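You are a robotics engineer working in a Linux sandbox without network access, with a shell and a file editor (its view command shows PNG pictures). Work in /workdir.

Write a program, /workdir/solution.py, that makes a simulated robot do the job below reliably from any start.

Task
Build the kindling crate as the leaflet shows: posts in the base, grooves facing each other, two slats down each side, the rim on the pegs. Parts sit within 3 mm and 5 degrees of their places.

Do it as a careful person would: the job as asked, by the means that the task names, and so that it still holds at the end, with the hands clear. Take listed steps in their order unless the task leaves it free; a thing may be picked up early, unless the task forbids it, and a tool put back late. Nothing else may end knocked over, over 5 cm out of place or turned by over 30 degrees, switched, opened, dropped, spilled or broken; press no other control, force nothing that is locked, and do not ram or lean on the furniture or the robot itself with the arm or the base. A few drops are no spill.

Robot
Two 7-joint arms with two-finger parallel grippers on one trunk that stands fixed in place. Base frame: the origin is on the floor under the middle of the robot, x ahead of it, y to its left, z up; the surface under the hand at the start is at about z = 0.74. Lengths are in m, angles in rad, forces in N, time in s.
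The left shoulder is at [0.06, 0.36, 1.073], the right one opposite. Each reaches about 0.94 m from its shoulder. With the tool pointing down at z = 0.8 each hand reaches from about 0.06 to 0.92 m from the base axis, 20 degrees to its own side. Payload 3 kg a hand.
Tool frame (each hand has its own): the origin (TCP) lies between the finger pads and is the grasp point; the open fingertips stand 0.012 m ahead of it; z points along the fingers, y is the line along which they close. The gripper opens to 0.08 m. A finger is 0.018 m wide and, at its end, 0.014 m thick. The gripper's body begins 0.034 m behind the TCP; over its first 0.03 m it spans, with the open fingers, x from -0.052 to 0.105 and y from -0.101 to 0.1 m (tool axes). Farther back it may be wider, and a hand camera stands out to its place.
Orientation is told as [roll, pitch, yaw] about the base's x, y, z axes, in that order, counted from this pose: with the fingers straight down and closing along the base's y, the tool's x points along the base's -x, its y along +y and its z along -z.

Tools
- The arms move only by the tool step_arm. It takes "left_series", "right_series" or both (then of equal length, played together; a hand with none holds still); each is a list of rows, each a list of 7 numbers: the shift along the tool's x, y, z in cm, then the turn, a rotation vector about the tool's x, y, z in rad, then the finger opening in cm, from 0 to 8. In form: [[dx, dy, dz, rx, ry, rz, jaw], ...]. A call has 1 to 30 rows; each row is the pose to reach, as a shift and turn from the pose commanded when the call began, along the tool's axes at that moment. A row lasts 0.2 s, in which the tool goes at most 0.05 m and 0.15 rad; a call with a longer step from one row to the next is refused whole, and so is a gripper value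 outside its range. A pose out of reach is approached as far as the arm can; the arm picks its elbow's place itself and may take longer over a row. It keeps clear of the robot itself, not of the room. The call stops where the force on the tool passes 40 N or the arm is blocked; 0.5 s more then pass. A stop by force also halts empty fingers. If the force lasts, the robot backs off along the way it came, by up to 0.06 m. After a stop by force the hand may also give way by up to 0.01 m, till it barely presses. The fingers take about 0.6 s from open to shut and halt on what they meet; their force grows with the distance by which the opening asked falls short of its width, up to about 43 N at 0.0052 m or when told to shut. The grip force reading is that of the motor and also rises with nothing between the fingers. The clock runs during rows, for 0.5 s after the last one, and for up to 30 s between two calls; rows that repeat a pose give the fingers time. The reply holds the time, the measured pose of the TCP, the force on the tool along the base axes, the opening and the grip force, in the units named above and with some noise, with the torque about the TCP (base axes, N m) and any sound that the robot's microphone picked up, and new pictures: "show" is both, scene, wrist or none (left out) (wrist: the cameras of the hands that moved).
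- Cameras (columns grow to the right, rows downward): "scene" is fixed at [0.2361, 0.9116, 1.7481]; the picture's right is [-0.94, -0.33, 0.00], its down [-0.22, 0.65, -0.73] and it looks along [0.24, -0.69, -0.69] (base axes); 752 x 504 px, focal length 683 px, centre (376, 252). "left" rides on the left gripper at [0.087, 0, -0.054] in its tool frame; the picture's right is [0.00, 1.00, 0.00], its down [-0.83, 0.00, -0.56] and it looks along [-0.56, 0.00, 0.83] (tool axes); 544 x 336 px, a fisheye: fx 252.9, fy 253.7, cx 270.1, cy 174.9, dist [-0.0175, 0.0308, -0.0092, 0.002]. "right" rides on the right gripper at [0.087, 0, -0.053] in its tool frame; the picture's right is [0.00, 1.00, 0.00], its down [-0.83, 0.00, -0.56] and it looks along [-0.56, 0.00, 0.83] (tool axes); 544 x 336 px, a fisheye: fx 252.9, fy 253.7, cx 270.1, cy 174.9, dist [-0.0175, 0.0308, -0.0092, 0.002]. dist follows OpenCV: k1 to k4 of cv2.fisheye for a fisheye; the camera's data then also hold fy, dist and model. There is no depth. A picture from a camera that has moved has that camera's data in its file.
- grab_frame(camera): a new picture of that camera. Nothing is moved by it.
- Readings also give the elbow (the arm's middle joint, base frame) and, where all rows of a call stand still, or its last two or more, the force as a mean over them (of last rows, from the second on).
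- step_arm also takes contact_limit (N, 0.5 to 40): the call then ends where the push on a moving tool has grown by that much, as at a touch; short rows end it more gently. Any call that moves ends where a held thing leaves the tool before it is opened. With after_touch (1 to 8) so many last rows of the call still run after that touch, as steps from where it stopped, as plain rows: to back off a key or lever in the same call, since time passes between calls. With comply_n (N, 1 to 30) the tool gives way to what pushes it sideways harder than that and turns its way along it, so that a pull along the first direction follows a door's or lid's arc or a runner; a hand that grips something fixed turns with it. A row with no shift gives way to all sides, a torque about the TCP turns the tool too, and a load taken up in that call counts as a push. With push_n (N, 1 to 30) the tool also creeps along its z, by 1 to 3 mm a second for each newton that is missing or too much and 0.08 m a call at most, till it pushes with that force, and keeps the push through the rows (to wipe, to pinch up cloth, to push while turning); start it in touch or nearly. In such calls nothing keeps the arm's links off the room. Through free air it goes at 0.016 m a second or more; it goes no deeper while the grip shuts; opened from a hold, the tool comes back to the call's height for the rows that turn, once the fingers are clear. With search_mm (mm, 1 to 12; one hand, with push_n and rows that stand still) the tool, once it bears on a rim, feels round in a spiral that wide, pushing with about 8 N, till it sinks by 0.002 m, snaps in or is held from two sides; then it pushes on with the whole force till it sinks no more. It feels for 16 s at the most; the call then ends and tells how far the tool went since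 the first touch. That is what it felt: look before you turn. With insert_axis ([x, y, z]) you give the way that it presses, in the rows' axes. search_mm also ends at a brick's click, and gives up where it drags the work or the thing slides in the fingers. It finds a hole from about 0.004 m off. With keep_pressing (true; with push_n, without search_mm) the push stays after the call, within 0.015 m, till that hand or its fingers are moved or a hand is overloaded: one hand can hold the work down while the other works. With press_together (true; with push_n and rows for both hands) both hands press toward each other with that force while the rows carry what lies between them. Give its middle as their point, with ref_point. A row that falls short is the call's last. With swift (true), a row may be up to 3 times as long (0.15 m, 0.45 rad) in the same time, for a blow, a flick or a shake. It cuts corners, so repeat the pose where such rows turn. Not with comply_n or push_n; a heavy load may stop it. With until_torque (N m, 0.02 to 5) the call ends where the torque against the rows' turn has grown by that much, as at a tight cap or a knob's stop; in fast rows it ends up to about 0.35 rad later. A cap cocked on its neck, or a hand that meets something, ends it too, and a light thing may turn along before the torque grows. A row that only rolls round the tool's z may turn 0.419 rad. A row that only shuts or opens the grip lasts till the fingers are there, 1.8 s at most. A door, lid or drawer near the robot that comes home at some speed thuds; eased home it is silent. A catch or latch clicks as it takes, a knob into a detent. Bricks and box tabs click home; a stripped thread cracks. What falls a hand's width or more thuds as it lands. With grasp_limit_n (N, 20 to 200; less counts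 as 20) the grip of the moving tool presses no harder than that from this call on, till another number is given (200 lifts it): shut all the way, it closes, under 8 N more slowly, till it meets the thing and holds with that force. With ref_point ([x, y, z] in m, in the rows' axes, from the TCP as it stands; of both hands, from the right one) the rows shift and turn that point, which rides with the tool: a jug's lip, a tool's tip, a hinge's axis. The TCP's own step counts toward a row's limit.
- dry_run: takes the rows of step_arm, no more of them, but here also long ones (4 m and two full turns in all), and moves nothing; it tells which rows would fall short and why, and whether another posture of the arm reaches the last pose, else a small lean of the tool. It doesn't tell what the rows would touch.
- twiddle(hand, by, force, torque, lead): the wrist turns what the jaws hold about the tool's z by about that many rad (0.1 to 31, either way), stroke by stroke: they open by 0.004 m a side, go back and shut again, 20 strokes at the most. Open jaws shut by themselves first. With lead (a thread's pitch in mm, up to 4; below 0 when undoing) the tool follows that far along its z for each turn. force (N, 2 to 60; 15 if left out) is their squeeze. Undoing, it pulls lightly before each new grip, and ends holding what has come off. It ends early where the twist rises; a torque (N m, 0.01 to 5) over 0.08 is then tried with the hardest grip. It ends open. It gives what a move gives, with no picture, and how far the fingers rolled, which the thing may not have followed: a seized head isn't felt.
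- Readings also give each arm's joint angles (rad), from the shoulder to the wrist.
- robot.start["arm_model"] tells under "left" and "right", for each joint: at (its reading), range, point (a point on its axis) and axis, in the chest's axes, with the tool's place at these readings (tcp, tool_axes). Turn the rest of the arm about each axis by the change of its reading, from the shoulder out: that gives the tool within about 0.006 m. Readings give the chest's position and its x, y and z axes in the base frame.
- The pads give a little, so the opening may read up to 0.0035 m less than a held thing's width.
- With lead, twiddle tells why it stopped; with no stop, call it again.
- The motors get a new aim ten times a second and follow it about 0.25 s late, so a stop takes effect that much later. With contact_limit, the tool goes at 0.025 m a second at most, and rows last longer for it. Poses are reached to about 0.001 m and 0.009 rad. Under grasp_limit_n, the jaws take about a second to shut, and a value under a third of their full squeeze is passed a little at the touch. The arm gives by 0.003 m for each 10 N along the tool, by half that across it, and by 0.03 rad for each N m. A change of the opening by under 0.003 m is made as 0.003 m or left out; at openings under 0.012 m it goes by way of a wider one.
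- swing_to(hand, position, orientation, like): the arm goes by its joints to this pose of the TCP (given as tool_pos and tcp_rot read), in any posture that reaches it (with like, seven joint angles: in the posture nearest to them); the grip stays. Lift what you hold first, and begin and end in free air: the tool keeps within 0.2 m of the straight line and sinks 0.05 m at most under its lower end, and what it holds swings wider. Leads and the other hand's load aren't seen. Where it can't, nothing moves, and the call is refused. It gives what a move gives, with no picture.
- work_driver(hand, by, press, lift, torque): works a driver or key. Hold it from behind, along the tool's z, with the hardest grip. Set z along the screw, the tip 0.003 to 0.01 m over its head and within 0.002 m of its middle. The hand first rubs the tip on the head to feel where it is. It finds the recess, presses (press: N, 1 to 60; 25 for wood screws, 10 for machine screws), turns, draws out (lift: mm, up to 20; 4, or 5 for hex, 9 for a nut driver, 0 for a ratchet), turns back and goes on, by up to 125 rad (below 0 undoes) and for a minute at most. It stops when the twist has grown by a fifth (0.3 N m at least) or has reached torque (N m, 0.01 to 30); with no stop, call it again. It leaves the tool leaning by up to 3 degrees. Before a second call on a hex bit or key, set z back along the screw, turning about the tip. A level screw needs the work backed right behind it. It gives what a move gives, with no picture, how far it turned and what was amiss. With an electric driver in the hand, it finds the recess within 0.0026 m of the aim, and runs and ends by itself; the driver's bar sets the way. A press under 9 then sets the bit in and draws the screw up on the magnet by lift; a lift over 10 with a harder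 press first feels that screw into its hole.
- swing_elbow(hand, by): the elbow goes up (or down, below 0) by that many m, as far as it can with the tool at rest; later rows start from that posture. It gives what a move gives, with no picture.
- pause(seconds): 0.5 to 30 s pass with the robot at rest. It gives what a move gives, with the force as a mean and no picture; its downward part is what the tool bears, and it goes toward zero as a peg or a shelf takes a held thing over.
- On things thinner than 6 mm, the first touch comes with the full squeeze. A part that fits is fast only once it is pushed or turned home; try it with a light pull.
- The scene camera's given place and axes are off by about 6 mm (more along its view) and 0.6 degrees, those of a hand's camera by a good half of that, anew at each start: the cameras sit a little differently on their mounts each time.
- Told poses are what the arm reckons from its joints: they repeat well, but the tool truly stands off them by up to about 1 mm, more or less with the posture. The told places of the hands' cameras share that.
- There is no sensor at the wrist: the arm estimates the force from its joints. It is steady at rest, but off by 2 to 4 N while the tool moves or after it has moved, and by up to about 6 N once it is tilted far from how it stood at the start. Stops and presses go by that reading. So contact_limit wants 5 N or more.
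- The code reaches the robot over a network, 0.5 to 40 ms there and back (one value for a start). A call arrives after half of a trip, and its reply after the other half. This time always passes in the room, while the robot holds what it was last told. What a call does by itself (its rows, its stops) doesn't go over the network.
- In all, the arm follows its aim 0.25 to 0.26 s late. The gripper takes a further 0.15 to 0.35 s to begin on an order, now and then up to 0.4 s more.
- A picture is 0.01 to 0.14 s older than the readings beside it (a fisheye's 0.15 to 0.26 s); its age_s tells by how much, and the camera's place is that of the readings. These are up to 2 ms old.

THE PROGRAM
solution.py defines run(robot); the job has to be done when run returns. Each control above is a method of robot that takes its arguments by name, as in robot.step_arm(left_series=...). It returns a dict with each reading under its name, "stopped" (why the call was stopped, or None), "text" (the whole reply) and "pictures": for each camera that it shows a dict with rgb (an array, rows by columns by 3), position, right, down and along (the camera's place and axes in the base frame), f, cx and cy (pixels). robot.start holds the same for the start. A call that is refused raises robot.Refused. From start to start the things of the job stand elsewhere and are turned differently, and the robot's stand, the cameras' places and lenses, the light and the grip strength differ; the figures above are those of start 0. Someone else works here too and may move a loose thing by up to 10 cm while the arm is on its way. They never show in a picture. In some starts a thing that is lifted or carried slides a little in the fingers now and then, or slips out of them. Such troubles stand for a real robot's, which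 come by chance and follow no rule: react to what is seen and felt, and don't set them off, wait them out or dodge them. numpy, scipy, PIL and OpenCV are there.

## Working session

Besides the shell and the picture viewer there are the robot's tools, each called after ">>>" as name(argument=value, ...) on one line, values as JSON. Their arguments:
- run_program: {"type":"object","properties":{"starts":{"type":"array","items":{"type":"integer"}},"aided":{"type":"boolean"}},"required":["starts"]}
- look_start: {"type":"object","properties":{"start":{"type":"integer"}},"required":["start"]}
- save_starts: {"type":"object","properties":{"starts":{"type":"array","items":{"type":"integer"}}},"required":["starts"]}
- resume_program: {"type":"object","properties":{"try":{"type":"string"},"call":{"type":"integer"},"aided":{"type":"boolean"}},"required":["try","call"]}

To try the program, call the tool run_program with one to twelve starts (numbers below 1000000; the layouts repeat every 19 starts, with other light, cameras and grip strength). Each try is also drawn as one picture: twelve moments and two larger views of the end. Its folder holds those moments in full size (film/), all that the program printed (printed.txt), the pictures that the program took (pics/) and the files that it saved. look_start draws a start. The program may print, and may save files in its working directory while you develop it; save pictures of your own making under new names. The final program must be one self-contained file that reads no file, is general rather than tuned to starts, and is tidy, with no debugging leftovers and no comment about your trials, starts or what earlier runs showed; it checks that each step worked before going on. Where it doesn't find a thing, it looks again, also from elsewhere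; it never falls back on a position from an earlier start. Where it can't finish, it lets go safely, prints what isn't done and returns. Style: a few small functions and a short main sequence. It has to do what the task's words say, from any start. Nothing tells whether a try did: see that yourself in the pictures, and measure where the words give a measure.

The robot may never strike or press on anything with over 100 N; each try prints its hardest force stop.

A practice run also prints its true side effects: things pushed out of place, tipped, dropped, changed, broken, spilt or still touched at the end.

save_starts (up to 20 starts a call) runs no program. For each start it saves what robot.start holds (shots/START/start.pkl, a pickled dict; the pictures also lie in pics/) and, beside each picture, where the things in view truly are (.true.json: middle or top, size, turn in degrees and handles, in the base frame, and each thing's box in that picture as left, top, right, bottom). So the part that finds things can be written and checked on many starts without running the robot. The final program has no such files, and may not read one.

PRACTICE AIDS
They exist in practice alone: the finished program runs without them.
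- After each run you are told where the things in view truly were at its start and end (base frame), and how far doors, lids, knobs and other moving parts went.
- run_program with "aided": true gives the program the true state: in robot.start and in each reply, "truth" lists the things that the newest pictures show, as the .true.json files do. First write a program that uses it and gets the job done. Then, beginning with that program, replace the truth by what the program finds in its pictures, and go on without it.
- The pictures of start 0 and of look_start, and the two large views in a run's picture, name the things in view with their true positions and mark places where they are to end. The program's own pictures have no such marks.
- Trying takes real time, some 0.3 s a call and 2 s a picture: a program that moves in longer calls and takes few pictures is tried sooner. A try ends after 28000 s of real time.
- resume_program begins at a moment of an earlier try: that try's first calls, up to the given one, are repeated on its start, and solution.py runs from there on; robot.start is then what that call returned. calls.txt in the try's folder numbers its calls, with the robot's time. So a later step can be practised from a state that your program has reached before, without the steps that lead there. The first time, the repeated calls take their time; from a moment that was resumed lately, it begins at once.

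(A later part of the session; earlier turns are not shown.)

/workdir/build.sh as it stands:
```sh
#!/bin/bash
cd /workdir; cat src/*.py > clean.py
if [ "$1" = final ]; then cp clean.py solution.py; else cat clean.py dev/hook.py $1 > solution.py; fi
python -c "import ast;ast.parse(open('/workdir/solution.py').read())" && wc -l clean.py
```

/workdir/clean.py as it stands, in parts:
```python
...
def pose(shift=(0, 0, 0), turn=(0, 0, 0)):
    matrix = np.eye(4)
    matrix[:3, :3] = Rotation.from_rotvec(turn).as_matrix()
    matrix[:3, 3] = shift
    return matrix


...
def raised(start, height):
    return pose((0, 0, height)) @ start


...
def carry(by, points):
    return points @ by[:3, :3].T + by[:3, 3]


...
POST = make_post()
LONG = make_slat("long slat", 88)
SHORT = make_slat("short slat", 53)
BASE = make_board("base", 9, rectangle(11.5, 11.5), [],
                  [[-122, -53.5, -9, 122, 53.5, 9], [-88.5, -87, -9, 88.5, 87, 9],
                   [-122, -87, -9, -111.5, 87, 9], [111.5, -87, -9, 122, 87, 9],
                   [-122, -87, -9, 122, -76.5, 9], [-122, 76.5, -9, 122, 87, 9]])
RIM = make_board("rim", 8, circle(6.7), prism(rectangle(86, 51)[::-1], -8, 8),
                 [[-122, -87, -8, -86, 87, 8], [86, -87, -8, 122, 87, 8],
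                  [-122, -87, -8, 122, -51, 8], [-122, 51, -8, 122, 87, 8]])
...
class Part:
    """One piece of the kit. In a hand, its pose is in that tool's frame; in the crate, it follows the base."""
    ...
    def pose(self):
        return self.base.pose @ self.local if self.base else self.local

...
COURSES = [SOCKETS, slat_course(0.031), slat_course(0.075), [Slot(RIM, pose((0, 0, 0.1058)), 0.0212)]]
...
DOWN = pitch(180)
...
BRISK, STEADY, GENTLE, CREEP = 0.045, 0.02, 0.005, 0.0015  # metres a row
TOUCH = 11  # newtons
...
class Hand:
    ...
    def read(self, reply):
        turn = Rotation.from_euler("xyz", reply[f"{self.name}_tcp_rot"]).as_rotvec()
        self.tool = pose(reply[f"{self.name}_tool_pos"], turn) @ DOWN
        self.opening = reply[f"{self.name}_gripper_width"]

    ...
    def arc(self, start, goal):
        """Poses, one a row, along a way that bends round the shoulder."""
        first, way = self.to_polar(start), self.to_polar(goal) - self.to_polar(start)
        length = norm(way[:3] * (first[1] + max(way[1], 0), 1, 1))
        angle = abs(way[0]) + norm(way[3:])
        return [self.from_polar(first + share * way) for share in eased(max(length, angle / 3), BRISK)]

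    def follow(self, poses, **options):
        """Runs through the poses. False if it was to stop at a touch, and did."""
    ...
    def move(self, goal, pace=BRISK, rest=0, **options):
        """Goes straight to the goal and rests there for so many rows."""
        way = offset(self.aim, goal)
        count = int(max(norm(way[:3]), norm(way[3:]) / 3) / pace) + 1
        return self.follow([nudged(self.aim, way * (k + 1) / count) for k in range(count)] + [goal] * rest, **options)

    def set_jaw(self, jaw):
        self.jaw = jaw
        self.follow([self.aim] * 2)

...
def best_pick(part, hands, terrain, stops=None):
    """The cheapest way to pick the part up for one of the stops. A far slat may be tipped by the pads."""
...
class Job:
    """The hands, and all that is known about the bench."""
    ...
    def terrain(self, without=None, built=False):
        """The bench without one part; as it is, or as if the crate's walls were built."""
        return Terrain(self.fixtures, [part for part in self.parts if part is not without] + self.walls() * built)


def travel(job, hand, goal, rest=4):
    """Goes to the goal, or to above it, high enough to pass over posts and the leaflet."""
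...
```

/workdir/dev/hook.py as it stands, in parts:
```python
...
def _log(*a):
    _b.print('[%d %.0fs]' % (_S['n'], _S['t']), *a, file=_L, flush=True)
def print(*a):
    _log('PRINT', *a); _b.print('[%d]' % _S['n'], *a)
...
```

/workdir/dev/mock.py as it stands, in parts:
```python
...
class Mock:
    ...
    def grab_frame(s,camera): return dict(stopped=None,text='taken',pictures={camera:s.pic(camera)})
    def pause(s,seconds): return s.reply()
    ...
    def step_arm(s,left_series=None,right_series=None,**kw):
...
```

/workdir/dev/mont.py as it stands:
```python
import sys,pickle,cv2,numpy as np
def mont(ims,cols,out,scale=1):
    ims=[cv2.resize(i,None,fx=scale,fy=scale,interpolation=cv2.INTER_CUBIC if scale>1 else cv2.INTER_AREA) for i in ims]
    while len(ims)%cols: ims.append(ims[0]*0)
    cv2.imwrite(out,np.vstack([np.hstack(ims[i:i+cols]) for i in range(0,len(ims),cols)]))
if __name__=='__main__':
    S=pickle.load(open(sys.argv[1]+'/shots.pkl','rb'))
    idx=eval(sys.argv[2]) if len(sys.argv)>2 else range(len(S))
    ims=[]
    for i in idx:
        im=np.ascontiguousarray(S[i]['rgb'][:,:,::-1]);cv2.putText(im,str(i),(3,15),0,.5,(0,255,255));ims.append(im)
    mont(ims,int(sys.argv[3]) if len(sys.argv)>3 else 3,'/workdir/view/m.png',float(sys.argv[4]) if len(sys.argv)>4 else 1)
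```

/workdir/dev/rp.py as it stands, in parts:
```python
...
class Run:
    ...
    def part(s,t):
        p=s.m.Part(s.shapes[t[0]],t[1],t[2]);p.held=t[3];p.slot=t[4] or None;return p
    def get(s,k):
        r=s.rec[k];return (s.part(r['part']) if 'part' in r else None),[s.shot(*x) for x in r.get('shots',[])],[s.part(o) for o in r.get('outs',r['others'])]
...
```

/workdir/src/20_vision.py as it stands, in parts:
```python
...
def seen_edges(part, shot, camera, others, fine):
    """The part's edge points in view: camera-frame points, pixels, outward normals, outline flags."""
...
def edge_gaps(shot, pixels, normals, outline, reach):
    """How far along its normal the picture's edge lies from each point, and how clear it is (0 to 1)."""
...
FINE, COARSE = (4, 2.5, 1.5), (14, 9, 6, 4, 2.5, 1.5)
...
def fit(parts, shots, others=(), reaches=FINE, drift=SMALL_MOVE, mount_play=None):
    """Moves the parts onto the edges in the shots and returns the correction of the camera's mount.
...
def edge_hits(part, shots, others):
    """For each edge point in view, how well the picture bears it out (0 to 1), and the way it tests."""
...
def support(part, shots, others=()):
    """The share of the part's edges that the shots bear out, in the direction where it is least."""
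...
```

View /workdir/view/a.png

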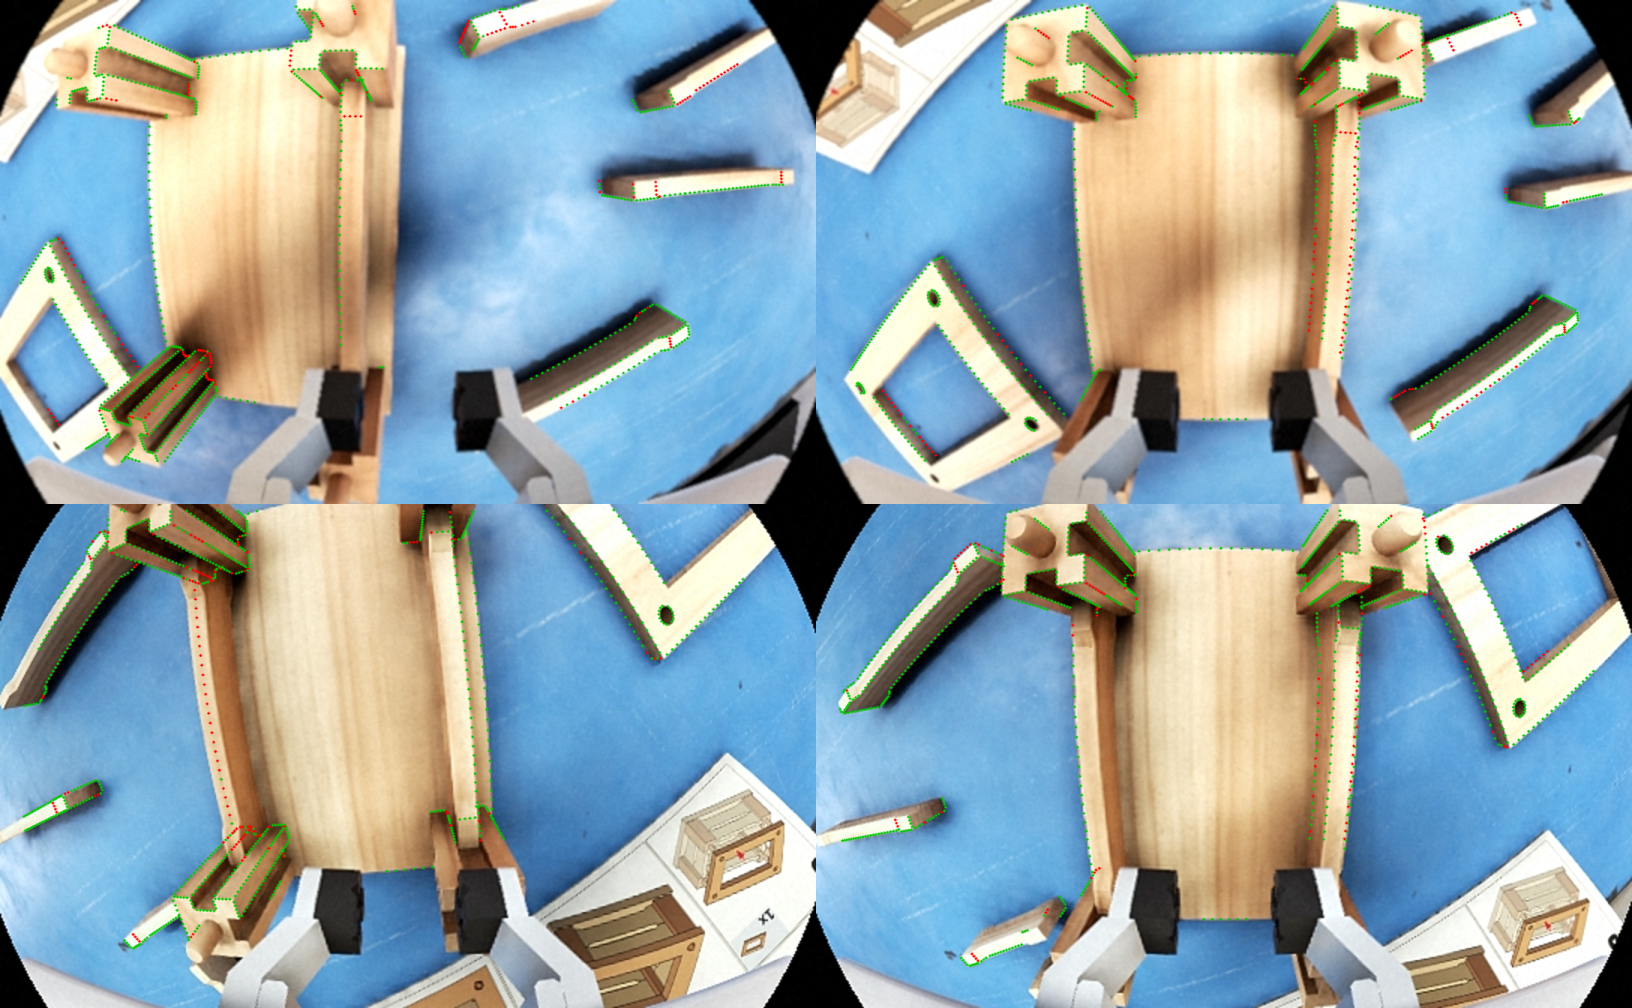

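```bash
cd /workdir && cat > dev/e3.py <<'E'

NAMES={'crate base':BASE,'crate rim':RIM,'grooved post':POST,'long slat':LONG,'short slat':SHORT}
def _run(robot):
    job=Job(robot);_S['job']=job
    for h in job.hands: travel(job,h,h.home,0)
    def look():
        return [t for t in robot.grab_frame(camera='scene')['truth'] if t['name'] in NAMES]
    def P(t): return Part(NAMES[t['name']],pose(t['centre'],(0,0,np.radians(t['yaw']))))
    def rel(h,name,tag):
        T=[t for t in robot.grab_frame(camera=h.name)['truth'] if t['name']==name]
        if T:
            t=min(T,key=lambda t:norm(t['centre']-h.tool[:3,3]));_log('REL',tag,np.round(carry(inv(h.tool),np.array(t['centre']))*1000),t['tilt'],'w',h.opening,t['centre'])
    for k in range(13):
        T=look();job.parts=[P(t) for t in T];base=[p for p in job.parts if p.shape is BASE][0]
        want=[POST]*4+[LONG,SHORT]*4+[RIM]
        c=[(best_pick(p,job.hands,job.terrain(p)),t) for p,t in zip(job.parts,T) if p.shape is want[k] and t['tilt']==0 and p.pose[0,3]<.78]
        c=[x for x in c if np.isfinite(x[0].cost)]
        if not c: _log('none');continue
        pk,t=min(c,key=lambda x:x[0].cost);h=pk.hand;G=pk.part.pose@pk.tool;h.jaw=pk.opening
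        try:
            travel(job,h,G,0);h.move(G,STEADY,2);h.set_jaw(0);_log('GRIP',k,t['name'],t['centre'],np.round(pk.gripped[:3,3]*1000),h.opening,_S['last'][h.name+'_gripper_force'])
            h.move(raised(G,.03),.01);h.move(raised(G,.16));up=h.aim
            far=up.copy();far[:2,3]=(base.pose[:2,3]+(.5,0))/2
            h.follow(h.arc(up,far));h.move(far,rest=20);h.follow(h.arc(far,up)+[up]*2);rel(h,t['name'],'back')
            h.move(raised(G,.02),STEADY);h.move(G,GENTLE,contact_limit=TOUCH);h.set_jaw(pk.opening);h.move(raised(G,.16))
        except Setback as e:
            _log('EVENT',e,h.tool[:3,3]);h.read(robot.pause(seconds=1.5));rel(h,t['name'],'after');h.set_jaw(.06);h.move(raised(h.aim,.1))
    h=job.hands[0];travel(job,h,pose((.7,.36,1.05))@DOWN)
    for d in(-1,1):
        o=robot.step_arm(left_series=[[d*4*k,0,0,0,0,0,8] for k in range(1,8)]);_log('REACH',o['left_tool_pos'],o['stopped'])
E
./build.sh dev/e3.py
```

```text
1296 clean.py
```

>>> run_program(starts=[6,2,4,5,7,9,11,13], aided=true)

```text
start 6: the program ran to its end; ended at 425 s after 216 calls; force stops 0; side effects: none; picture: runs/012_start6/film.png
truly, at the start (base frame, m): crate base middle [0.561, -0.05, 0.749], turned -90.0 degrees; grooved post middle [0.502, 0.294, 0.803], turned 26.0 degrees; grooved post middle [0.387, 0.115, 0.803], turned 165.0 degrees; grooved post middle [0.349, 0.389, 0.803], turned -62.0 degrees; grooved post middle [0.431, 0.285, 0.803], turned -74.0 degrees; long slat middle [0.496, -0.322, 0.762], turned -68.0 degrees; long slat middle [0.406, -0.317, 0.762], turned -76.0 degrees; long slat middle [0.378, -0.096, 0.762], turned 101.0 degrees; long slat middle [0.588, -0.468, 0.762], turned -71.0 degrees; short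 slat middle [0.767, -0.072, 0.762], turned 1.0 degrees; short slat middle [0.723, -0.03, 0.762], turned 4.0 degrees; short slat middle [0.659, -0.273, 0.762], turned -80.0 degrees; short slat middle [0.818, -0.333, 0.762], turned -163.0 degrees; crate rim middle [0.681, 0.305, 0.748], turned -119.0 degrees
truly, at the end (base frame, m): crate base middle [0.561, -0.05, 0.749], turned -90.0 degrees; grooved post middle [0.501, 0.294, 0.803], turned 26.0 degrees; grooved post middle [0.387, 0.115, 0.803], turned 165.0 degrees; grooved post middle [0.349, 0.389, 0.803], turned -62.0 degrees; grooved post middle [0.431, 0.285, 0.803], turned -74.0 degrees; long slat middle [0.494, -0.323, 0.762], turned -68.0 degrees; long slat middle [0.406, -0.317, 0.762], turned -76.0 degrees; long slat middle [0.378, -0.096, 0.762], turned 101.0 degrees; long slat middle [0.588, -0.468, 0.762], turned -71.0 degrees; short slat middle [0.767, -0.072, 0.762], turned 1.0 degrees; short slat middle [0.723, -0.03, 0.762], turned 4.0 degrees; short slat middle [0.657, -0.272, 0.762], turned -80.0 degrees; short slat middle [0.818, -0.333, 0.762], turned -163.0 degrees; crate rim middle [0.683, 0.304, 0.748], turned -119.0 degrees
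calls 216 pics 0 real 501 cpu 5 seated 0

start 2: the program ran to its end; ended at 365 s after 204 calls; force stops 0; side effects: none; picture: runs/012_start2/film.png
truly, at the start (base frame, m): crate base middle [0.616, 0.086, 0.749], turned -93.0 degrees; grooved post middle [0.581, 0.287, 0.803], turned 4.0 degrees; grooved post middle [0.413, 0.156, 0.803], turned 146.0 degrees; grooved post middle [0.465, 0.327, 0.803], turned 134.0 degrees; grooved post middle [0.518, 0.418, 0.803], turned -116.0 degrees; long slat middle [0.511, -0.179, 0.762], turned -91.0 degrees; long slat middle [0.407, -0.04, 0.762], turned -62.0 degrees; long slat middle [0.605, -0.202, 0.762], turned -77.0 degrees; long slat middle [0.801, 0.078, 0.762], turned 50.0 degrees; short slat middle [0.707, -0.23, 0.762], turned 66.0 degrees; short slat middle [0.824, -0.046, 0.762], turned -161.0 degrees; short slat middle [0.81, -0.141, 0.762], turned -136.0 degrees; short slat middle [0.691, -0.404, 0.762], turned 22.0 degrees; crate rim middle [0.764, 0.395, 0.748], turned -54.0 degrees
truly, at the end (base frame, m): crate base middle [0.616, 0.086, 0.749], turned -93.0 degrees; grooved post middle [0.581, 0.287, 0.803], turned 4.0 degrees; grooved post middle [0.413, 0.156, 0.803], turned 146.0 degrees; grooved post middle [0.465, 0.327, 0.803], turned 134.0 degrees; grooved post middle [0.518, 0.418, 0.803], turned -116.0 degrees; long slat middle [0.511, -0.18, 0.762], turned -91.0 degrees; long slat middle [0.407, -0.04, 0.762], turned -62.0 degrees; long slat middle [0.605, -0.202, 0.762], turned -77.0 degrees; long slat middle [0.801, 0.078, 0.762], turned 50.0 degrees; short slat middle [0.707, -0.229, 0.762], turned 66.0 degrees; short slat middle [0.824, -0.046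, 0.762], turned -161.0 degrees; short slat middle [0.81, -0.141, 0.762], turned -136.0 degrees; short slat middle [0.691, -0.404, 0.762], turned 22.0 degrees; crate rim middle [0.763, 0.395, 0.748], turned -54.0 degrees
calls 204 pics 0 real 438 cpu 4 seated 0

start 4: the program ran to its end; ended at 373 s after 200 calls; force stops 0; side effects: none; picture: runs/012_start4/film.png
truly, at the start (base frame, m): crate base middle [0.708, 0.112, 0.749], turned 7.0 degrees; grooved post middle [0.535, -0.023, 0.803], turned -125.0 degrees; grooved post middle [0.499, 0.167, 0.803], turned -102.0 degrees; grooved post middle [0.489, 0.284, 0.803], turned 115.0 degrees; grooved post middle [0.623, 0.298, 0.803], turned 46.0 degrees; long slat middle [0.745, -0.09, 0.762], turned -165.0 degrees; long slat middle [0.606, -0.287, 0.762], turned -85.0 degrees; long slat middle [0.698, -0.147, 0.762], turned -1.0 degrees; long slat middle [0.712, -0.298, 0.762], turned -77.0 degrees; short slat middle [0.892, -0.251, 0.762], turned -179.0 degrees; short slat middle [0.554, -0.256, 0.762], turned -92.0 degrees; short slat middle [0.444, -0.224, 0.762], turned -123.0 degrees; short slat middle [0.804, -0.469, 0.762], turned -86.0 degrees; crate rim middle [0.827, 0.41, 0.748], turned -75.0 degrees
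truly, at the end (base frame, m): crate base middle [0.708, 0.112, 0.749], turned 7.0 degrees; grooved post middle [0.535, -0.022, 0.803], turned -125.0 degrees; grooved post middle [0.499, 0.167, 0.803], turned -102.0 degrees; grooved post middle [0.489, 0.284, 0.803], turned 115.0 degrees; grooved post middle [0.623, 0.298, 0.803], turned 46.0 degrees; long slat middle [0.745, -0.09, 0.762], turned -165.0 degrees; long slat middle [0.606, -0.287, 0.762], turned -85.0 degrees; long slat middle [0.698, -0.147, 0.762], turned -1.0 degrees; long slat middle [0.707, -0.298, 0.762], turned -77.0 degrees; short slat middle [0.892, -0.251, 0.762], turned -179.0 degrees; short slat middle [0.554, -0.256, 0.762], turned -92.0 degrees; short slat middle [0.441, -0.223, 0.762], turned -123.0 degrees; short slat middle [0.804, -0.469, 0.762], turned -86.0 degrees; crate rim middle [0.827, 0.41, 0.748], turned -75.0 degrees; leaflet middle [1.018, 0.037, 0.873], turned -92.0 degrees
calls 200 pics 0 real 429 cpu 4 seated 0

start 5: the program ran to its end; ended at 350 s after 189 calls; force stops 0; side effects: none; picture: runs/012_start5/film.png
truly, at the start (base frame, m): crate base middle [0.57, 0.05, 0.749], turned -90.0 degrees; grooved post middle [0.697, 0.075, 0.803], turned -75.0 degrees; grooved post middle [0.765, 0.072, 0.803], turned -150.0 degrees; grooved post middle [0.43, 0.41, 0.803], turned -129.0 degrees; grooved post middle [0.359, 0.313, 0.803], turned -167.0 degrees; long slat middle [0.462, -0.293, 0.762], turned 61.0 degrees; long slat middle [0.626, -0.238, 0.762], turned -89.0 degrees; long slat middle [0.577, -0.223, 0.762], turned -77.0 degrees; long slat middle [0.382, 0.046, 0.762], turned 152.0 degrees; short slat middle [0.759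, -0.285, 0.762], turned 121.0 degrees; short slat middle [0.728, -0.188, 0.762], turned -8.0 degrees; short slat middle [0.731, -0.004, 0.762], turned -171.0 degrees; short slat middle [0.659, -0.326, 0.762], turned -90.0 degrees; crate rim middle [0.645, 0.446, 0.748], turned -138.0 degrees
truly, at the end (base frame, m): crate base middle [0.57, 0.05, 0.749], turned -90.0 degrees; grooved post middle [0.698, 0.075, 0.803], turned -75.0 degrees; grooved post middle [0.765, 0.072, 0.803], turned -150.0 degrees; grooved post middle [0.43, 0.41, 0.803], turned -129.0 degrees; grooved post middle [0.359, 0.313, 0.803], turned -167.0 degrees; long slat middle [0.461, -0.294, 0.762], turned 61.0 degrees; long slat middle [0.626, -0.238, 0.762], turned -89.0 degrees; long slat middle [0.577, -0.223, 0.762], turned -77.0 degrees; long slat middle [0.382, 0.046, 0.762], turned 152.0 degrees; short slat middle [0.76, -0.285, 0.762], turned 121.0 degrees; short slat middle [0.728, -0.188, 0.762], turned -8.0 degrees; short slat middle [0.731, -0.004, 0.762], turned -171.0 degrees; short slat middle [0.659, -0.326, 0.762], turned -90.0 degrees; crate rim middle [0.645, 0.446, 0.748], turned -138.0 degrees; leaflet middle [0.969, 0.05, 0.873], turned -90.0 degrees
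[189] on occurred:

Traceback (most recent call last):
  File "solution.py", line 1379, in run
    try: _run(_Robot(robot))
         ~~~~^^^^^^^^^^^^^^^
  File "solution.py", line 1410, in _run
    _log('EVENT',e,h.tool[:3,3]);h.read(robot.pause(seconds=1.5));rel(h,t['name'],'after');h.set_jaw(.06);h.move(raised(h.aim,.1))
                                                                                                          ~~~~~~^^^^^^^^^^^^^^^^^^
  File "solution.py", line 696, in move
    return self.follow([nudged(self.aim, way * (k + 1) / count) for k in range(count)] + [goal] * rest, **options)
           ~~~~~~~~~~~^^^^^^^^^^^^^^^^^^^^^^^^^^^^^^^^^^^^^^^^^^^^^^^^^^^^^^^^^^^^^^^^^^^^^^^^^^^^^^^^^^^^^^^^^^^^
  File "solution.py", line 688, in follow
    raise Setback(f"the {self.name} hand did not get where it was sent")
<run_path>.Setback: the right hand did not get where it was sent

calls 189 pics 0 real 432 cpu 5 seated 0

start 7: the program ran to its end; ended at 317 s after 167 calls; force stops 0; side effects: none; picture: runs/012_start7/film.png
truly, at the start (base frame, m): crate base middle [0.701, 0.067, 0.749], turned -173.0 degrees; grooved post middle [0.486, 0.119, 0.803], turned 65.0 degrees; grooved post middle [0.507, 0.425, 0.803], turned 160.0 degrees; grooved post middle [0.562, 0.293, 0.803], turned 69.0 degrees; grooved post middle [0.417, 0.471, 0.803], turned 177.0 degrees; long slat middle [0.671, -0.096, 0.762], turned -28.0 degrees; long slat middle [0.405, -0.161, 0.762], turned -3.0 degrees; long slat middle [0.595, -0.273, 0.762], turned 32.0 degrees; long slat middle [0.518, -0.438, 0.762], turned 35.0 degrees; short slat middle [0.676, -0.186, 0.762], turned -6.0 degrees; short slat middle [0.785, -0.451, 0.762], turned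 122.0 degrees; short slat middle [0.826, -0.18, 0.762], turned 22.0 degrees; short slat middle [0.749, -0.323, 0.762], turned 14.0 degrees; crate rim middle [0.731, 0.307, 0.748], turned 0.0 degrees
truly, at the end (base frame, m): crate base middle [0.701, 0.067, 0.749], turned -173.0 degrees; grooved post middle [0.485, 0.119, 0.803], turned 65.0 degrees; grooved post middle [0.562, 0.293, 0.803], turned 69.0 degrees; long slat middle [0.67, -0.096, 0.762], turned -28.0 degrees; long slat middle [0.405, -0.161, 0.762], turned -3.0 degrees; long slat middle [0.595, -0.273, 0.762], turned 32.0 degrees; long slat middle [0.518, -0.438, 0.762], turned 35.0 degrees; short slat middle [0.676, -0.186, 0.762], turned -6.0 degrees; short slat middle [0.785, -0.451, 0.762], turned 122.0 degrees; short slat middle [0.826, -0.18, 0.762], turned 22.0 degrees; short slat middle [0.75, -0.323, 0.762], turned 14.0 degrees; crate rim middle [0.731, 0.307, 0.748], turned 0.0 degrees; leaflet middle [1.006, -0.054, 0.873], turned -91.0 degrees
[167] on occurred:

Traceback (most recent call last):
  File "solution.py", line 1379, in run
    try: _run(_Robot(robot))
         ~~~~^^^^^^^^^^^^^^^
  File "solution.py", line 1410, in _run
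    _log('EVENT',e,h.tool[:3,3]);h.read(robot.pause(seconds=1.5));rel(h,t['name'],'after');h.set_jaw(.06);h.move(raised(h.aim,.1))
                                                                                                          ~~~~~~^^^^^^^^^^^^^^^^^^
  File "solution.py", line 696, in move
    return self.follow([nudged(self.aim, way * (k + 1) / count) for k in range(count)] + [goal] * rest, **options)
           ~~~~~~~~~~~^^^^^^^^^^^^^^^^^^^^^^^^^^^^^^^^^^^^^^^^^^^^^^^^^^^^^^^^^^^^^^^^^^^^^^^^^^^^^^^^^^^^^^^^^^^^
  File "solution.py", line 688, in follow
    raise Setback(f"the {self.name} hand did not get where it was sent")
<run_path>.Setback: the right hand did not get where it was sent

calls 167 pics 0 real 383 cpu 3 seated 0

start 9: the program ran to its end; ended at 473 s after 230 calls; force stops 0; side effects: none; picture: runs/012_start9/film.png
truly, at the start (base frame, m): crate base middle [0.561, 0.122, 0.749], turned -93.0 degrees; grooved post middle [0.497, 0.479, 0.803], turned -96.0 degrees; grooved post middle [0.784, 0.181, 0.803], turned 65.0 degrees; grooved post middle [0.526, 0.365, 0.803], turned -82.0 degrees; grooved post middle [0.742, 0.113, 0.803], turned -89.0 degrees; long slat middle [0.476, -0.21, 0.762], turned -88.0 degrees; long slat middle [0.529, -0.231, 0.762], turned -99.0 degrees; long slat middle [0.308, -0.031, 0.762], turned 73.0 degrees; long slat middle [0.657, -0.145, 0.762], turned -111.0 degrees; short slat middle [0.747, -0.141, 0.762], turned -103.0 degrees; short slat middle [0.636, -0.435, 0.762], turned -28.0 degrees; short slat middle [0.802, 0.009, 0.762], turned 96.0 degrees; short slat middle [0.584, -0.197, 0.762], turned 94.0 degrees; crate rim middle [0.731, 0.468, 0.748], turned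 -65.0 degrees
truly, at the end (base frame, m): crate base middle [0.561, 0.122, 0.749], turned -93.0 degrees; grooved post middle [0.496, 0.478, 0.803], turned -96.0 degrees; grooved post middle [0.784, 0.181, 0.803], turned 65.0 degrees; grooved post middle [0.526, 0.365, 0.803], turned -82.0 degrees; grooved post middle [0.742, 0.113, 0.803], turned -89.0 degrees; long slat middle [0.476, -0.21, 0.762], turned -88.0 degrees; long slat middle [0.529, -0.231, 0.762], turned -99.0 degrees; long slat middle [0.302, -0.031, 0.762], turned 73.0 degrees; long slat middle [0.657, -0.145, 0.762], turned -111.0 degrees; short slat middle [0.747, -0.14, 0.762], turned -103.0 degrees; short slat middle [0.636, -0.435, 0.762], turned -28.0 degrees; short slat middle [0.802, 0.009, 0.762], turned 96.0 degrees; short slat middle [0.584, -0.197, 0.762], turned 94.0 degrees; crate rim middle [0.729, 0.467, 0.748], turned -65.0 degrees
calls 230 pics 0 real 525 cpu 5 seated 0

start 11: the program ran to its end; ended at 402 s after 214 calls; force stops 0; side effects: none; picture: runs/012_start11/film.png
truly, at the start (base frame, m): crate base middle [0.583, -0.041, 0.749], turned -90.0 degrees; grooved post middle [0.552, 0.134, 0.803], turned -7.0 degrees; grooved post middle [0.452, 0.011, 0.803], turned -85.0 degrees; grooved post middle [0.426, 0.107, 0.803], turned 180.0 degrees; grooved post middle [0.518, 0.233, 0.803], turned 167.0 degrees; long slat middle [0.611, -0.329, 0.762], turned -69.0 degrees; long slat middle [0.764, -0.487, 0.762], turned 95.0 degrees; long slat middle [0.468, -0.325, 0.762], turned -30.0 degrees; long slat middle [0.729, 0.017, 0.762], turned 113.0 degrees; short slat middle [0.831, -0.227, 0.762], turned 122.0 degrees; short slat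 middle [0.825, -0.097, 0.762], turned -89.0 degrees; short slat middle [0.908, -0.384, 0.762], turned -56.0 degrees; short slat middle [0.734, -0.273, 0.762], turned -111.0 degrees; crate rim middle [0.752, 0.277, 0.748], turned 90.0 degrees
truly, at the end (base frame, m): crate base middle [0.583, -0.041, 0.749], turned -90.0 degrees; grooved post middle [0.552, 0.134, 0.803], turned -7.0 degrees; grooved post middle [0.452, 0.011, 0.803], turned -85.0 degrees; grooved post middle [0.426, 0.107, 0.803], turned 180.0 degrees; grooved post middle [0.518, 0.233, 0.803], turned 167.0 degrees; long slat middle [0.61, -0.328, 0.762], turned -69.0 degrees; long slat middle [0.764, -0.487, 0.762], turned 95.0 degrees; long slat middle [0.468, -0.325, 0.762], turned -30.0 degrees; long slat middle [0.729, 0.017, 0.762], turned 113.0 degrees; short slat middle [0.831, -0.227, 0.762], turned 122.0 degrees; short slat middle [0.825, -0.097, 0.762], turned -89.0 degrees; short slat middle [0.908, -0.384, 0.762], turned -56.0 degrees; short slat middle [0.736, -0.274, 0.762], turned -111.0 degrees; crate rim middle [0.751, 0.277, 0.748], turned 90.0 degrees
calls 214 pics 0 real 469 cpu 3 seated 0

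start 13: the program ran to its end; ended at 308 s after 171 calls; force stops 0; side effects: none; picture: runs/012_start13/film.png
truly, at the start (base frame, m): crate base middle [0.617, 0.005, 0.749], turned -99.0 degrees; grooved post middle [0.472, 0.012, 0.803], turned 4.0 degrees; grooved post middle [0.425, 0.123, 0.803], turned -124.0 degrees; grooved post middle [0.489, 0.335, 0.803], turned -172.0 degrees; grooved post middle [0.525, 0.507, 0.803], turned -166.0 degrees; long slat middle [0.377, -0.067, 0.762], turned -89.0 degrees; long slat middle [0.752, -0.466, 0.762], turned -12.0 degrees; long slat middle [0.575, -0.296, 0.762], turned 131.0 degrees; long slat middle [0.77, 0.033, 0.762], turned 85.0 degrees; short slat middle [0.863, -0.267, 0.762], turned -73.0 degrees; short slat middle [0.722, -0.2, 0.762], turned -5.0 degrees; short slat middle [0.705, -0.323, 0.762], turned 158.0 degrees; short slat middle [0.409, -0.251, 0.762], turned 55.0 degrees; crate rim middle [0.809, 0.334, 0.748], turned -9.0 degrees
truly, at the end (base frame, m): crate base middle [0.617, 0.005, 0.749], turned -99.0 degrees; grooved post middle [0.473, 0.014, 0.803], turned 4.0 degrees; grooved post middle [0.425, 0.123, 0.803], turned -124.0 degrees; grooved post middle [0.489, 0.335, 0.803], turned -172.0 degrees; grooved post middle [0.525, 0.507, 0.803], turned -166.0 degrees; long slat middle [0.377, -0.067, 0.762], turned -89.0 degrees; long slat middle [0.752, -0.466, 0.762], turned -12.0 degrees; long slat middle [0.575, -0.296, 0.762], turned 131.0 degrees; long slat middle [0.77, 0.033, 0.762], turned 85.0 degrees; short slat middle [0.863, -0.267, 0.762], turned -73.0 degrees; short slat middle [0.722, -0.197, 0.762], turned -5.0 degrees; short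 slat middle [0.705, -0.323, 0.762], turned 158.0 degrees; short slat middle [0.409, -0.251, 0.762], turned 55.0 degrees; crate rim middle [0.809, 0.334, 0.748], turned -9.0 degrees; leaflet middle [1.019, 0.0, 0.873], turned -90.0 degrees
[171] on occurred:

Traceback (most recent call last):
  File "solution.py", line 1379, in run
    try: _run(_Robot(robot))
         ~~~~^^^^^^^^^^^^^^^
  File "solution.py", line 1410, in _run
    _log('EVENT',e,h.tool[:3,3]);h.read(robot.pause(seconds=1.5));rel(h,t['name'],'after');h.set_jaw(.06);h.move(raised(h.aim,.1))
                                                                                                          ~~~~~~^^^^^^^^^^^^^^^^^^
  File "solution.py", line 696, in move
    return self.follow([nudged(self.aim, way * (k + 1) / count) for k in range(count)] + [goal] * rest, **options)
           ~~~~~~~~~~~^^^^^^^^^^^^^^^^^^^^^^^^^^^^^^^^^^^^^^^^^^^^^^^^^^^^^^^^^^^^^^^^^^^^^^^^^^^^^^^^^^^^^^^^^^^^
  File "solution.py", line 688, in follow
    raise Setback(f"the {self.name} hand did not get where it was sent")
<run_path>.Setback: the right hand did not get where it was sent

calls 171 pics 0 real 363 cpu 3 seated 0
```

```bash
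cd /workdir && grep -h "EVENT\|STOPPED\|REACH\|SOUND\|TEXT" runs/012_*/log.txt | cut -c1-200 | head -30; python - <<'E'
import re,glob,numpy as np
for f in sorted(glob.glob('runs/012_*/log.txt')):
    out=[]
    for l in open(f):
        v=[x for x in re.findall(r'\[([-\d\. ]+)\]',l) if len(x.split())==3]
        if 'GRIP' in l: g=np.array(v[0].split(),float);F=l.split()[-1]
        if 'REL' in l: out.append('%d,%d/%s'%(*(np.array(v[0].split(),float)-g)[[0,2]],l.split(' w ')[0].split()[-1]))
    print(f[9:16],F,*out)
E
```

```text
[192 356s] STOPPED stopped in row 5 (right hand): the force on the tool changed by as much as was asked; the commanded pose now lies on the row's line, as far along as the tool got
[213 399s] REACH [0.8434, 0.3587, 1.0498] None
[214 402s] REACH [0.5633, 0.3593, 1.0492] None
[167 302s] EVENT the right hand did not get where it was sent [ 0.73 -0.2   0.78]
    _log('EVENT',e,h.tool[:3,3]);h.read(robot.pause(seconds=1.5));rel(h,t['name'],'after');h.set_jaw(.06);h.move(raised(h.aim,.1))
[203 362s] REACH [0.8438, 0.36, 1.0494] None
[204 365s] REACH [0.5644, 0.3594, 1.0495] None
[33 57s] STOPPED stopped in row 5 (left hand): the force on the tool changed by as much as was asked; the commanded pose now lies on the row's line, as far along as the tool got
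[97 171s] STOPPED stopped in row 5 (right hand): the force on the tool changed by as much as was asked; the commanded pose now lies on the row's line, as far along as the tool got
[193 358s] STOPPED stopped in row 5 (right hand): the force on the tool changed by as much as was asked; the commanded pose now lies on the row's line, as far along as the tool got
[199 370s] REACH [0.8431, 0.3586, 1.0478] None
[200 373s] STOPPED stopped in row 7 (left hand): the arm was blocked; the commanded pose is now the measured one
[200 373s] REACH [0.8156, 0.3589, 1.0502] stopped in row 7 (left hand): the arm was blocked; the commanded pose is now the measured one
[185 344s] EVENT the right hand did not get where it was sent [ 0.76 -0.28  0.78]
    _log('EVENT',e,h.tool[:3,3]);h.read(robot.pause(seconds=1.5));rel(h,t['name'],'after');h.set_jaw(.06);h.move(raised(h.aim,.1))
[161 312s] STOPPED stopped in row 5 (right hand): the force on the tool changed by as much as was asked; the commanded pose now lies on the row's line, as far along as the tool got
[215 422s] REACH [0.8438, 0.3613, 1.0505] None
[216 425s] REACH [0.5651, 0.3606, 1.0504] None
[163 312s] EVENT the right hand did not get where it was sent [ 0.75 -0.32  0.78]
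    _log('EVENT',e,h.tool[:3,3]);h.read(robot.pause(seconds=1.5));rel(h,t['name'],'after');h.set_jaw(.06);h.move(raised(h.aim,.1))
[100 197s] STOPPED stopped in row 5 (right hand): the force on the tool changed by as much as was asked; the commanded pose now lies on the row's line, as far along as the tool got
[229 471s] REACH [0.8424, 0.3602, 1.0483] None
[230 473s] REACH [0.5619, 0.3596, 1.0493] None
start11 24.5 1,0/0 0,0/0 0,0/1 0,0/0 0,-1/0 -1,0/0 0,-1/0 0,0/1 -1,0/0 0,0/0 0,0/0 1,4/1 1,0/0
start13 21.5 1,0/0 1,0/0 0,0/0 0,0/0 1,0/0 0,1/0 0,0/0 -1,0/0 0,-1/0 0,3/1 1,5/0
start2/ 23.3 0,-1/0 0,0/0 0,0/0 0,0/0 -1,0/0 0,0/0 -1,0/0 -1,1/0 -1,0/0 -1,0/0 -1,0/0 -1,1/0 0,0/0
start4/ 34.7 0,0/1 0,0/0 1,0/0 1,1/0 -1,0/0 0,7/2 -1,-1/0 -1,0/0 1,0/0 0,0/0 0,0/0 -2,4/1
start5/ 32.3 0,0/1 0,0/0 0,0/1 0,0/0 0,0/0 0,1/0 0,0/0 -1,3/1 0,-1/0 0,1/0 0,0/0 0,6/2 0,5/0
start6/ 44.8 1,0/0 1,0/1 0,0/0 1,0/0 -1,0/0 0,0/0 0,0/0 -1,0/0 0,0/0 0,6/2 1,0/0 -1,0/0 -1,0/0
start7/ 43.8 0,1/0 0,0/0 -1,0/0 0,0/0 -1,-1/0 0,0/1 0,0/0 -1,0/1 0,0/0 0,6/2 0,5/0
start9/ 24.9 0,0/0 -1,1/0 -1,0/0 0,0/0 0,0/0 0,4/1 0,2/0 -1,0/1 0,2/0 -1,2/1 -1,1/0 -2,0/0 0,-1/0
```

```bash
cd /workdir/dev && export OMP_NUM_THREADS=1 && cat > pr.py <<'E'
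from rp import *
from collections import defaultdict
R=defaultdict(list)
for name in sys.argv[1:]:
    r=Run(name);m=r.m
    for k,x in enumerate(r.rec):
        if x['kind']=='crate' and len(x['shots'])==2 and not any(o[3] for o in x['others']):
            _,shots,o=r.get(k);base=o[0];T=[t for s in shots for t in r.meta[s.id]['truth']]
            here={sl:any(NAMES.get(t['name']) and getattr(m,NAMES[t['name']]) is sl.shape and np.linalg.norm(t['centre']-(base.pose@sl.place)[:3,3])<.006 for t in T) for c in m.COURSES for sl in c}
            for ci,c in enumerate(m.COURSES):
                for j,sl in enumerate(c):
                    if ci and not all(here[s] for s in m.COURSES[ci-1]): continue
                    oth=[base]+[m.Part(s.shape,base.pose@s.place) for s in here if here[s] and s is not sl]
                    p=m.Part(sl.shape,base.pose@sl.place,np.array([1,1,.5,5,5,15])*1e-3);m.fit([p],shots,oth,m.FINE,m.SMALL_MOVE)
                    h=m.edge_hits(p,shots,oth)[0]
                    if len(h)>25: R[sl.shape.name,ci,here[sl]].append((h.mean(),m.support(p,shots,oth)))
for k in sorted(R):
    v=np.array(R[k]);print(k,len(v),np.percentile(v[:,0],[0,5,50,95,100]),np.percentile(v[:,1],[0,5,50,95,100]))
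E
python pr.py 011_start3 011_start0 011_start1 007_start0 007_start1 007_start6
cat > sl.py <<'E'
from rp import *
for name in sys.argv[1:]:
    r=Run(name);m=r.m;ref=None
    for k,x in enumerate(r.rec):
        if 'part' in x and 'slat' in x['part'][0]:
            if not x['part'][3]: ref=None;stood=x['out'];continue
            p,shots,o=r.get(k);s=shots[-1]
            if s.opening>.03: continue
            if ref is None: ref=s;P=np.linalg.inv(s.tool)@stood;p.pose=P;p.play=m.EDGE_ON;m.fit([p],[s],(),m.COARSE[2:]);P=p.pose;print(name,p.shape.name);continue
            p.pose=P;_,px,n,ol=m.seen_edges(p,s,s.camera,[],True)
            b,c=m.edge_gaps(ref,px,n,ol,2.5);a,c2=m.edge_gaps(s,px+b[:,None]*n,n,ol,3);ok=(c>.5)&(c2>.5)
            T=[t for t in r.meta[s.id]['truth'] if t['name']==p.shape.name];t=min(T,key=lambda t:np.linalg.norm(t['centre']-s.tool[:3,3]))
            print('  ',s.id,np.round((m.carry(np.linalg.inv(s.tool),np.array(t['centre']))-P[:3,3])*1000),'sides',np.array([np.median(a[ok&(q*n[:,0]>.7)]) for q in(1,-1)]),'cross',(a*(c2>.2)+9*(c2<=.2))[(c>.5)&(abs(n[:,1])>.7)].round(1))
E
python sl.py 011_start3 007_start0 007_start6 2>&1 | head -60
```

```text
('long slat', 1, False) 9 [0.14 0.14 0.3  0.55 0.65] [0.08 0.08 0.17 0.49 0.65]
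('long slat', 1, True) 4 [0.66 0.67 0.78 0.86 0.86] [0.33 0.35 0.53 0.68 0.7 ]
('post', 0, False) 23 [0.11 0.11 0.19 0.28 0.31] [0.06 0.07 0.12 0.24 0.26]
('post', 0, True) 44 [0.73 0.83 0.9  0.96 0.97] [0.65 0.72 0.84 0.91 0.94]
('short slat', 1, False) 14 [0.07 0.15 0.24 0.38 0.45] [0.05 0.07 0.15 0.27 0.29]
numpy/_core/fromnumeric.py:3860: RuntimeWarning: Mean of empty slice.
  return _methods._mean(a, axis=axis, dtype=dtype,
numpy/_core/_methods.py:144: RuntimeWarning: invalid value encountered in scalar divide
  ret = ret.dtype.type(ret / rcount)
011_start3 long slat
   52 [-0. -0.  2.] sides [ 0.35 -0.45] cross [-0.2 -0.7 -0.7 -0.6  9.   9.   9.   9. ]
   53 [ 0. -0.  2.] sides [0.6  0.53] cross [ 0.8 -1.8 -1.2 -0.9  9.   9.   9.   9. ]
   54 [ 0. -1.  1.] sides [-0.09 -0.37] cross [-1.1 -0.7 -0.6 -0.6  9.   9.   9.   9. ]
011_start3 long slat
   100 [ 0. -1.  0.] sides [-0.21 -0.15] cross [-0.1 -0.1 -0.3 -0.1 -0.1]
   101 [ 0. -1.  1.] sides [ 0.27 -0.1 ] cross [-0.1 -0.7  0.6 -1.1  0.3]
   102 [-1. -1.  1.] sides [-0.24 -0.14] cross [-0.1  0.  -0.   0.  -0.1]
007_start0 long slat
   81 [ 10.  -0. -29.] sides [0.61 0.37] cross []
   82 [ 11.  -1. -29.] sides [0.19 0.13] cross []
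   83 [ 10.  -0. -30.] sides [0.14 0.44] cross []
   84 [ 10.  -1. -30.] sides [0.18 0.67] cross []
   85 [ 10.  -1. -29.] sides [0.23 0.65] cross []
   86 [ 11.  -1. -29.] sides [0.21 0.65] cross []
   87 [ 11.  -0. -29.] sides [0.19 0.68] cross []
   88 [ 11.   0. -29.] sides [0.55 0.21] cross []
   89 [ 10.  -1. -30.] sides [0.28 0.15] cross []
   91 [ 10.  -0. -29.] sides [1.56 0.8 ] cross []
   92 [ 10.  -1. -29.] sides [1.36 0.69] cross []
   93 [ 10.  -0. -30.] sides [0.59 0.52] cross []
   94 [ 10.  -1. -29.] sides [0.75 0.53] cross []
   95 [ 10.  -1. -29.] sides [0.22 0.34] cross []
   96 [ 10.  -0. -29.] sides [0.45 0.66] cross []
   97 [ 10.  -0. -29.] sides [1.38 1.17] cross []
   98 [ 11.  -1. -29.] sides [1.64 1.17] cross []
   99 [ 11.  -1. -29.] sides [1.67 0.98] cross []
   101 [ 11.  -0. -29.] sides [1.73 0.85] cross []
   102 [ 10.  -1. -29.] sides [1.47 0.96] cross []
   103 [ 10.  -1. -29.] sides [1.25 0.58] cross []
   104 [ 10.  -1. -29.] sides [0.71 0.49] cross []
   105 [ 11.  -0. -28.] sides [2.32 1.1 ] cross []
   106 [ 13.  -1. -27.] sides [2.52 2.16] cross []
   107 [ 14.  -1. -26.] sides [ nan 0.68] cross []
   108 [ 15.  -0. -26.] sides [nan nan] cross []
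   109 [ 16.  -0. -25.] sides [nan nan] cross []
007_start6 long slat
   81 [ 11.   0. -29.] sides [0.03 2.26] cross [-1.1 -0.  -0.   0.1]
   82 [ 11.   1. -29.] sides [0.08 2.91] cross [-1.2  0.   0.1  0. ]
   83 [ 11.   1. -29.] sides [0.13 2.96] cross [-1.1  0.   0.   0.1]
   84 [ 11.   0. -29.] sides [0.12 2.96] cross [-1.3 -0.1  0.  -0.1]
   85 [ 11.   0. -29.] sides [0.14 3.04] cross [-1.3  0.   0.   0. ]
   86 [ 11.   0. -29.] sides [0.07 2.92] cross [-1.2  0.   0.1  0. ]
   87 [ 11.   1. -30.] sides [0.14 2.91] cross [-1.2 -0.1 -0.   0. ]
   88 [ 11.   1. -29.] sides [0.12 2.92] cross [-1.1 -0.1  0.1  0.1]
   90 [ 11.   1. -30.] sides [-0.    2.46] cross [-1.1  0.   0.  -0. ]
   91 [ 11.   1. -30.] sides [1.28 2.91] cross [-1.2  0.   0.   0.1]
   92 [ 11.   1. -30.] sides [1.23 2.81] cross [-1.2 -0.   0.2 -0. ]
   93 [ 11.   0. -29.] sides [0.13 2.89] cross [-1.2 -0.   0.  -0. ]
   94 [ 11.   1. -29.] sides [0.14 2.94] cross [-0.8 -0.   0.  -0. ]
007_start6 long slat
   101 [ 10.  -1. -30.] sides [1.1 nan] cross [ 0.  -0.  -0.2 -0. ]
   102 [  9.  -1. -30.] sides [0.48  nan] cross [-0.1 -0.1 -0.2 -0. ]
   103 [  9.  -1. -30.] sides [1.19  nan] cross [-0.1 -0.  -0.1 -0.1]
   104 [  9.  -1. -29.] sides [2.32  nan] cross [-0.  -0.  -0.1 -0. ]
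   105 [  8.  -0. -29.] sides [2.07  nan] cross [ 0.   0.  -0.1 -0. ]
```

```bash
cd /workdir/dev && export OMP_NUM_THREADS=1 && python - <<'E'
from rp import *
r=Run('011_start3')
ims=[cv2.imread(r.files[i])[:,205:335] for i in(49,50,52,53,54,99,100,101)]
mont(ims,8,'../view/a.png',1.9)
E
```

```text
(no output)
```

View /workdir/view/a.png

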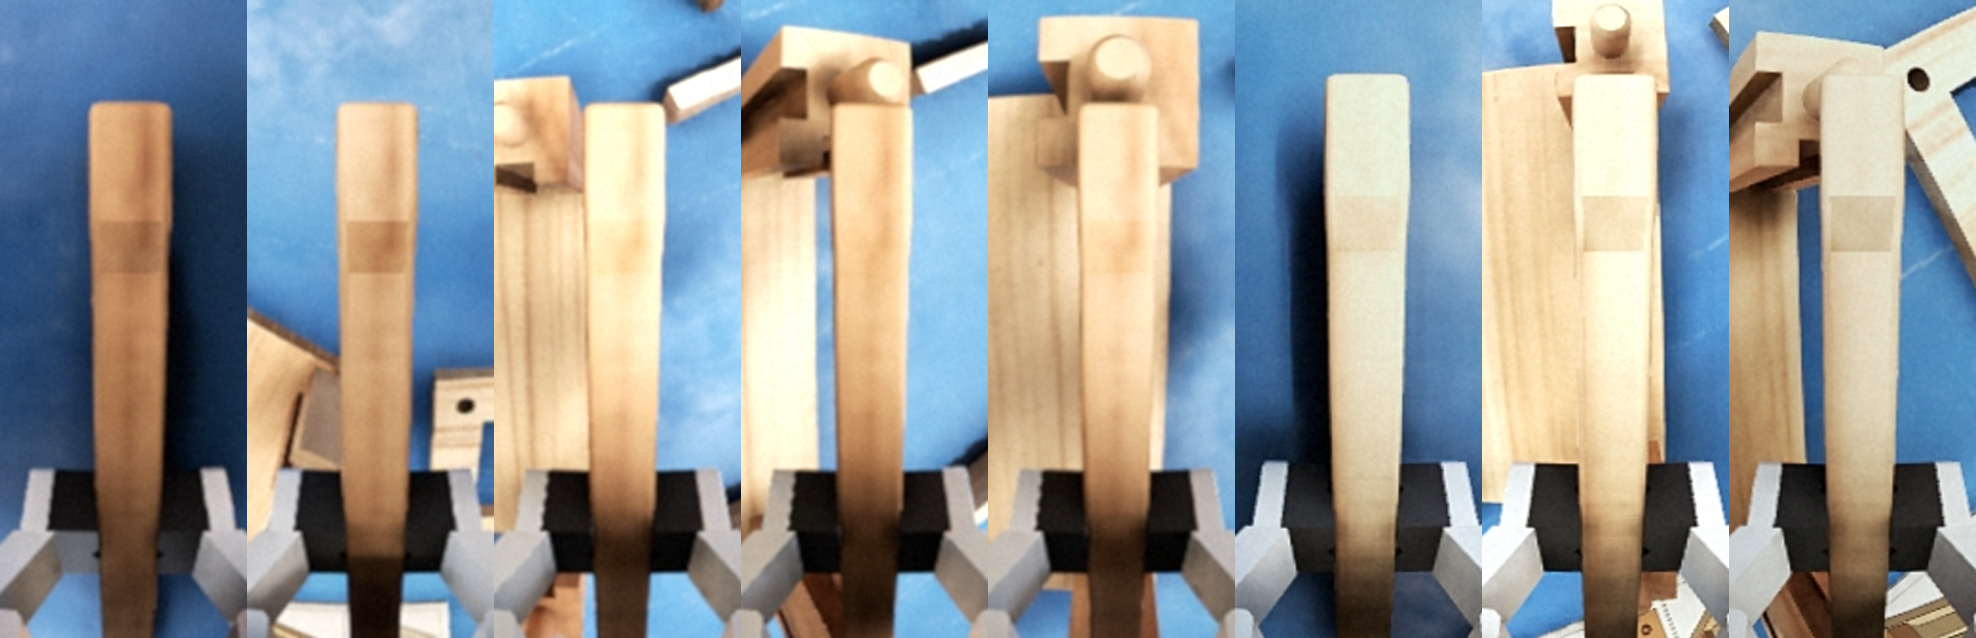

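```bash
cd /workdir/dev && export OMP_NUM_THREADS=1 && python - <<'E'
from rp import *
r=Run('011_start3');m=r.m
for k,x in enumerate(r.rec[:70]):
    if x['kind']=='crate':
        B=x['outs'][0][1];h=[o for o in x['outs'] if o[3]]
        print(k,np.array([(B@s.place)[2,3]-.805 for s in m.SOCKETS])*1000,h and h[0][1][:3,3]*1000)
E
```

```text
20 [ 0.06  0.11 -0.1  -0.15] [-0.05  0.22 32.29]
22 [-0.09  0.02 -0.02 -0.13] [-0.22  0.22 32.55]
23 [-0.08 -0.05  0.06  0.03] []
29 [0.11 0.11 0.31 0.32] [ 0.15  0.29 32.46]
31 [-0.1   0.    0.19  0.09] [ 0.06  0.34 32.64]
32 [0.15 0.24 0.36 0.27] []
38 [0.8  0.93 0.92 0.79] [-8.84 -0.07 30.17]
40 [0.73 0.92 0.79 0.6 ] [-8.62  0.05 30.49]
42 [0.73 0.84 0.64 0.53] [-8.86 -0.14 30.18]
44 [0.77 0.91 0.72 0.57] [-8.65  0.03 30.5 ]
45 [0.75 0.83 0.72 0.65] []
51 [0.49 0.6  0.57 0.46] [-0.13  0.35 32.7 ]
53 [0.39 0.41 0.29 0.27] [-0.16  0.35 32.76]
54 [0.53 0.51 0.15 0.17] []
61 [ 0.37  0.09 -0.04  0.23] [-13.6    0.32   9.38]
63 [0.32 0.09 0.04 0.27] [-14.06   0.15   9.38]
65 [ 0.07 -0.04 -0.02  0.09] []
```

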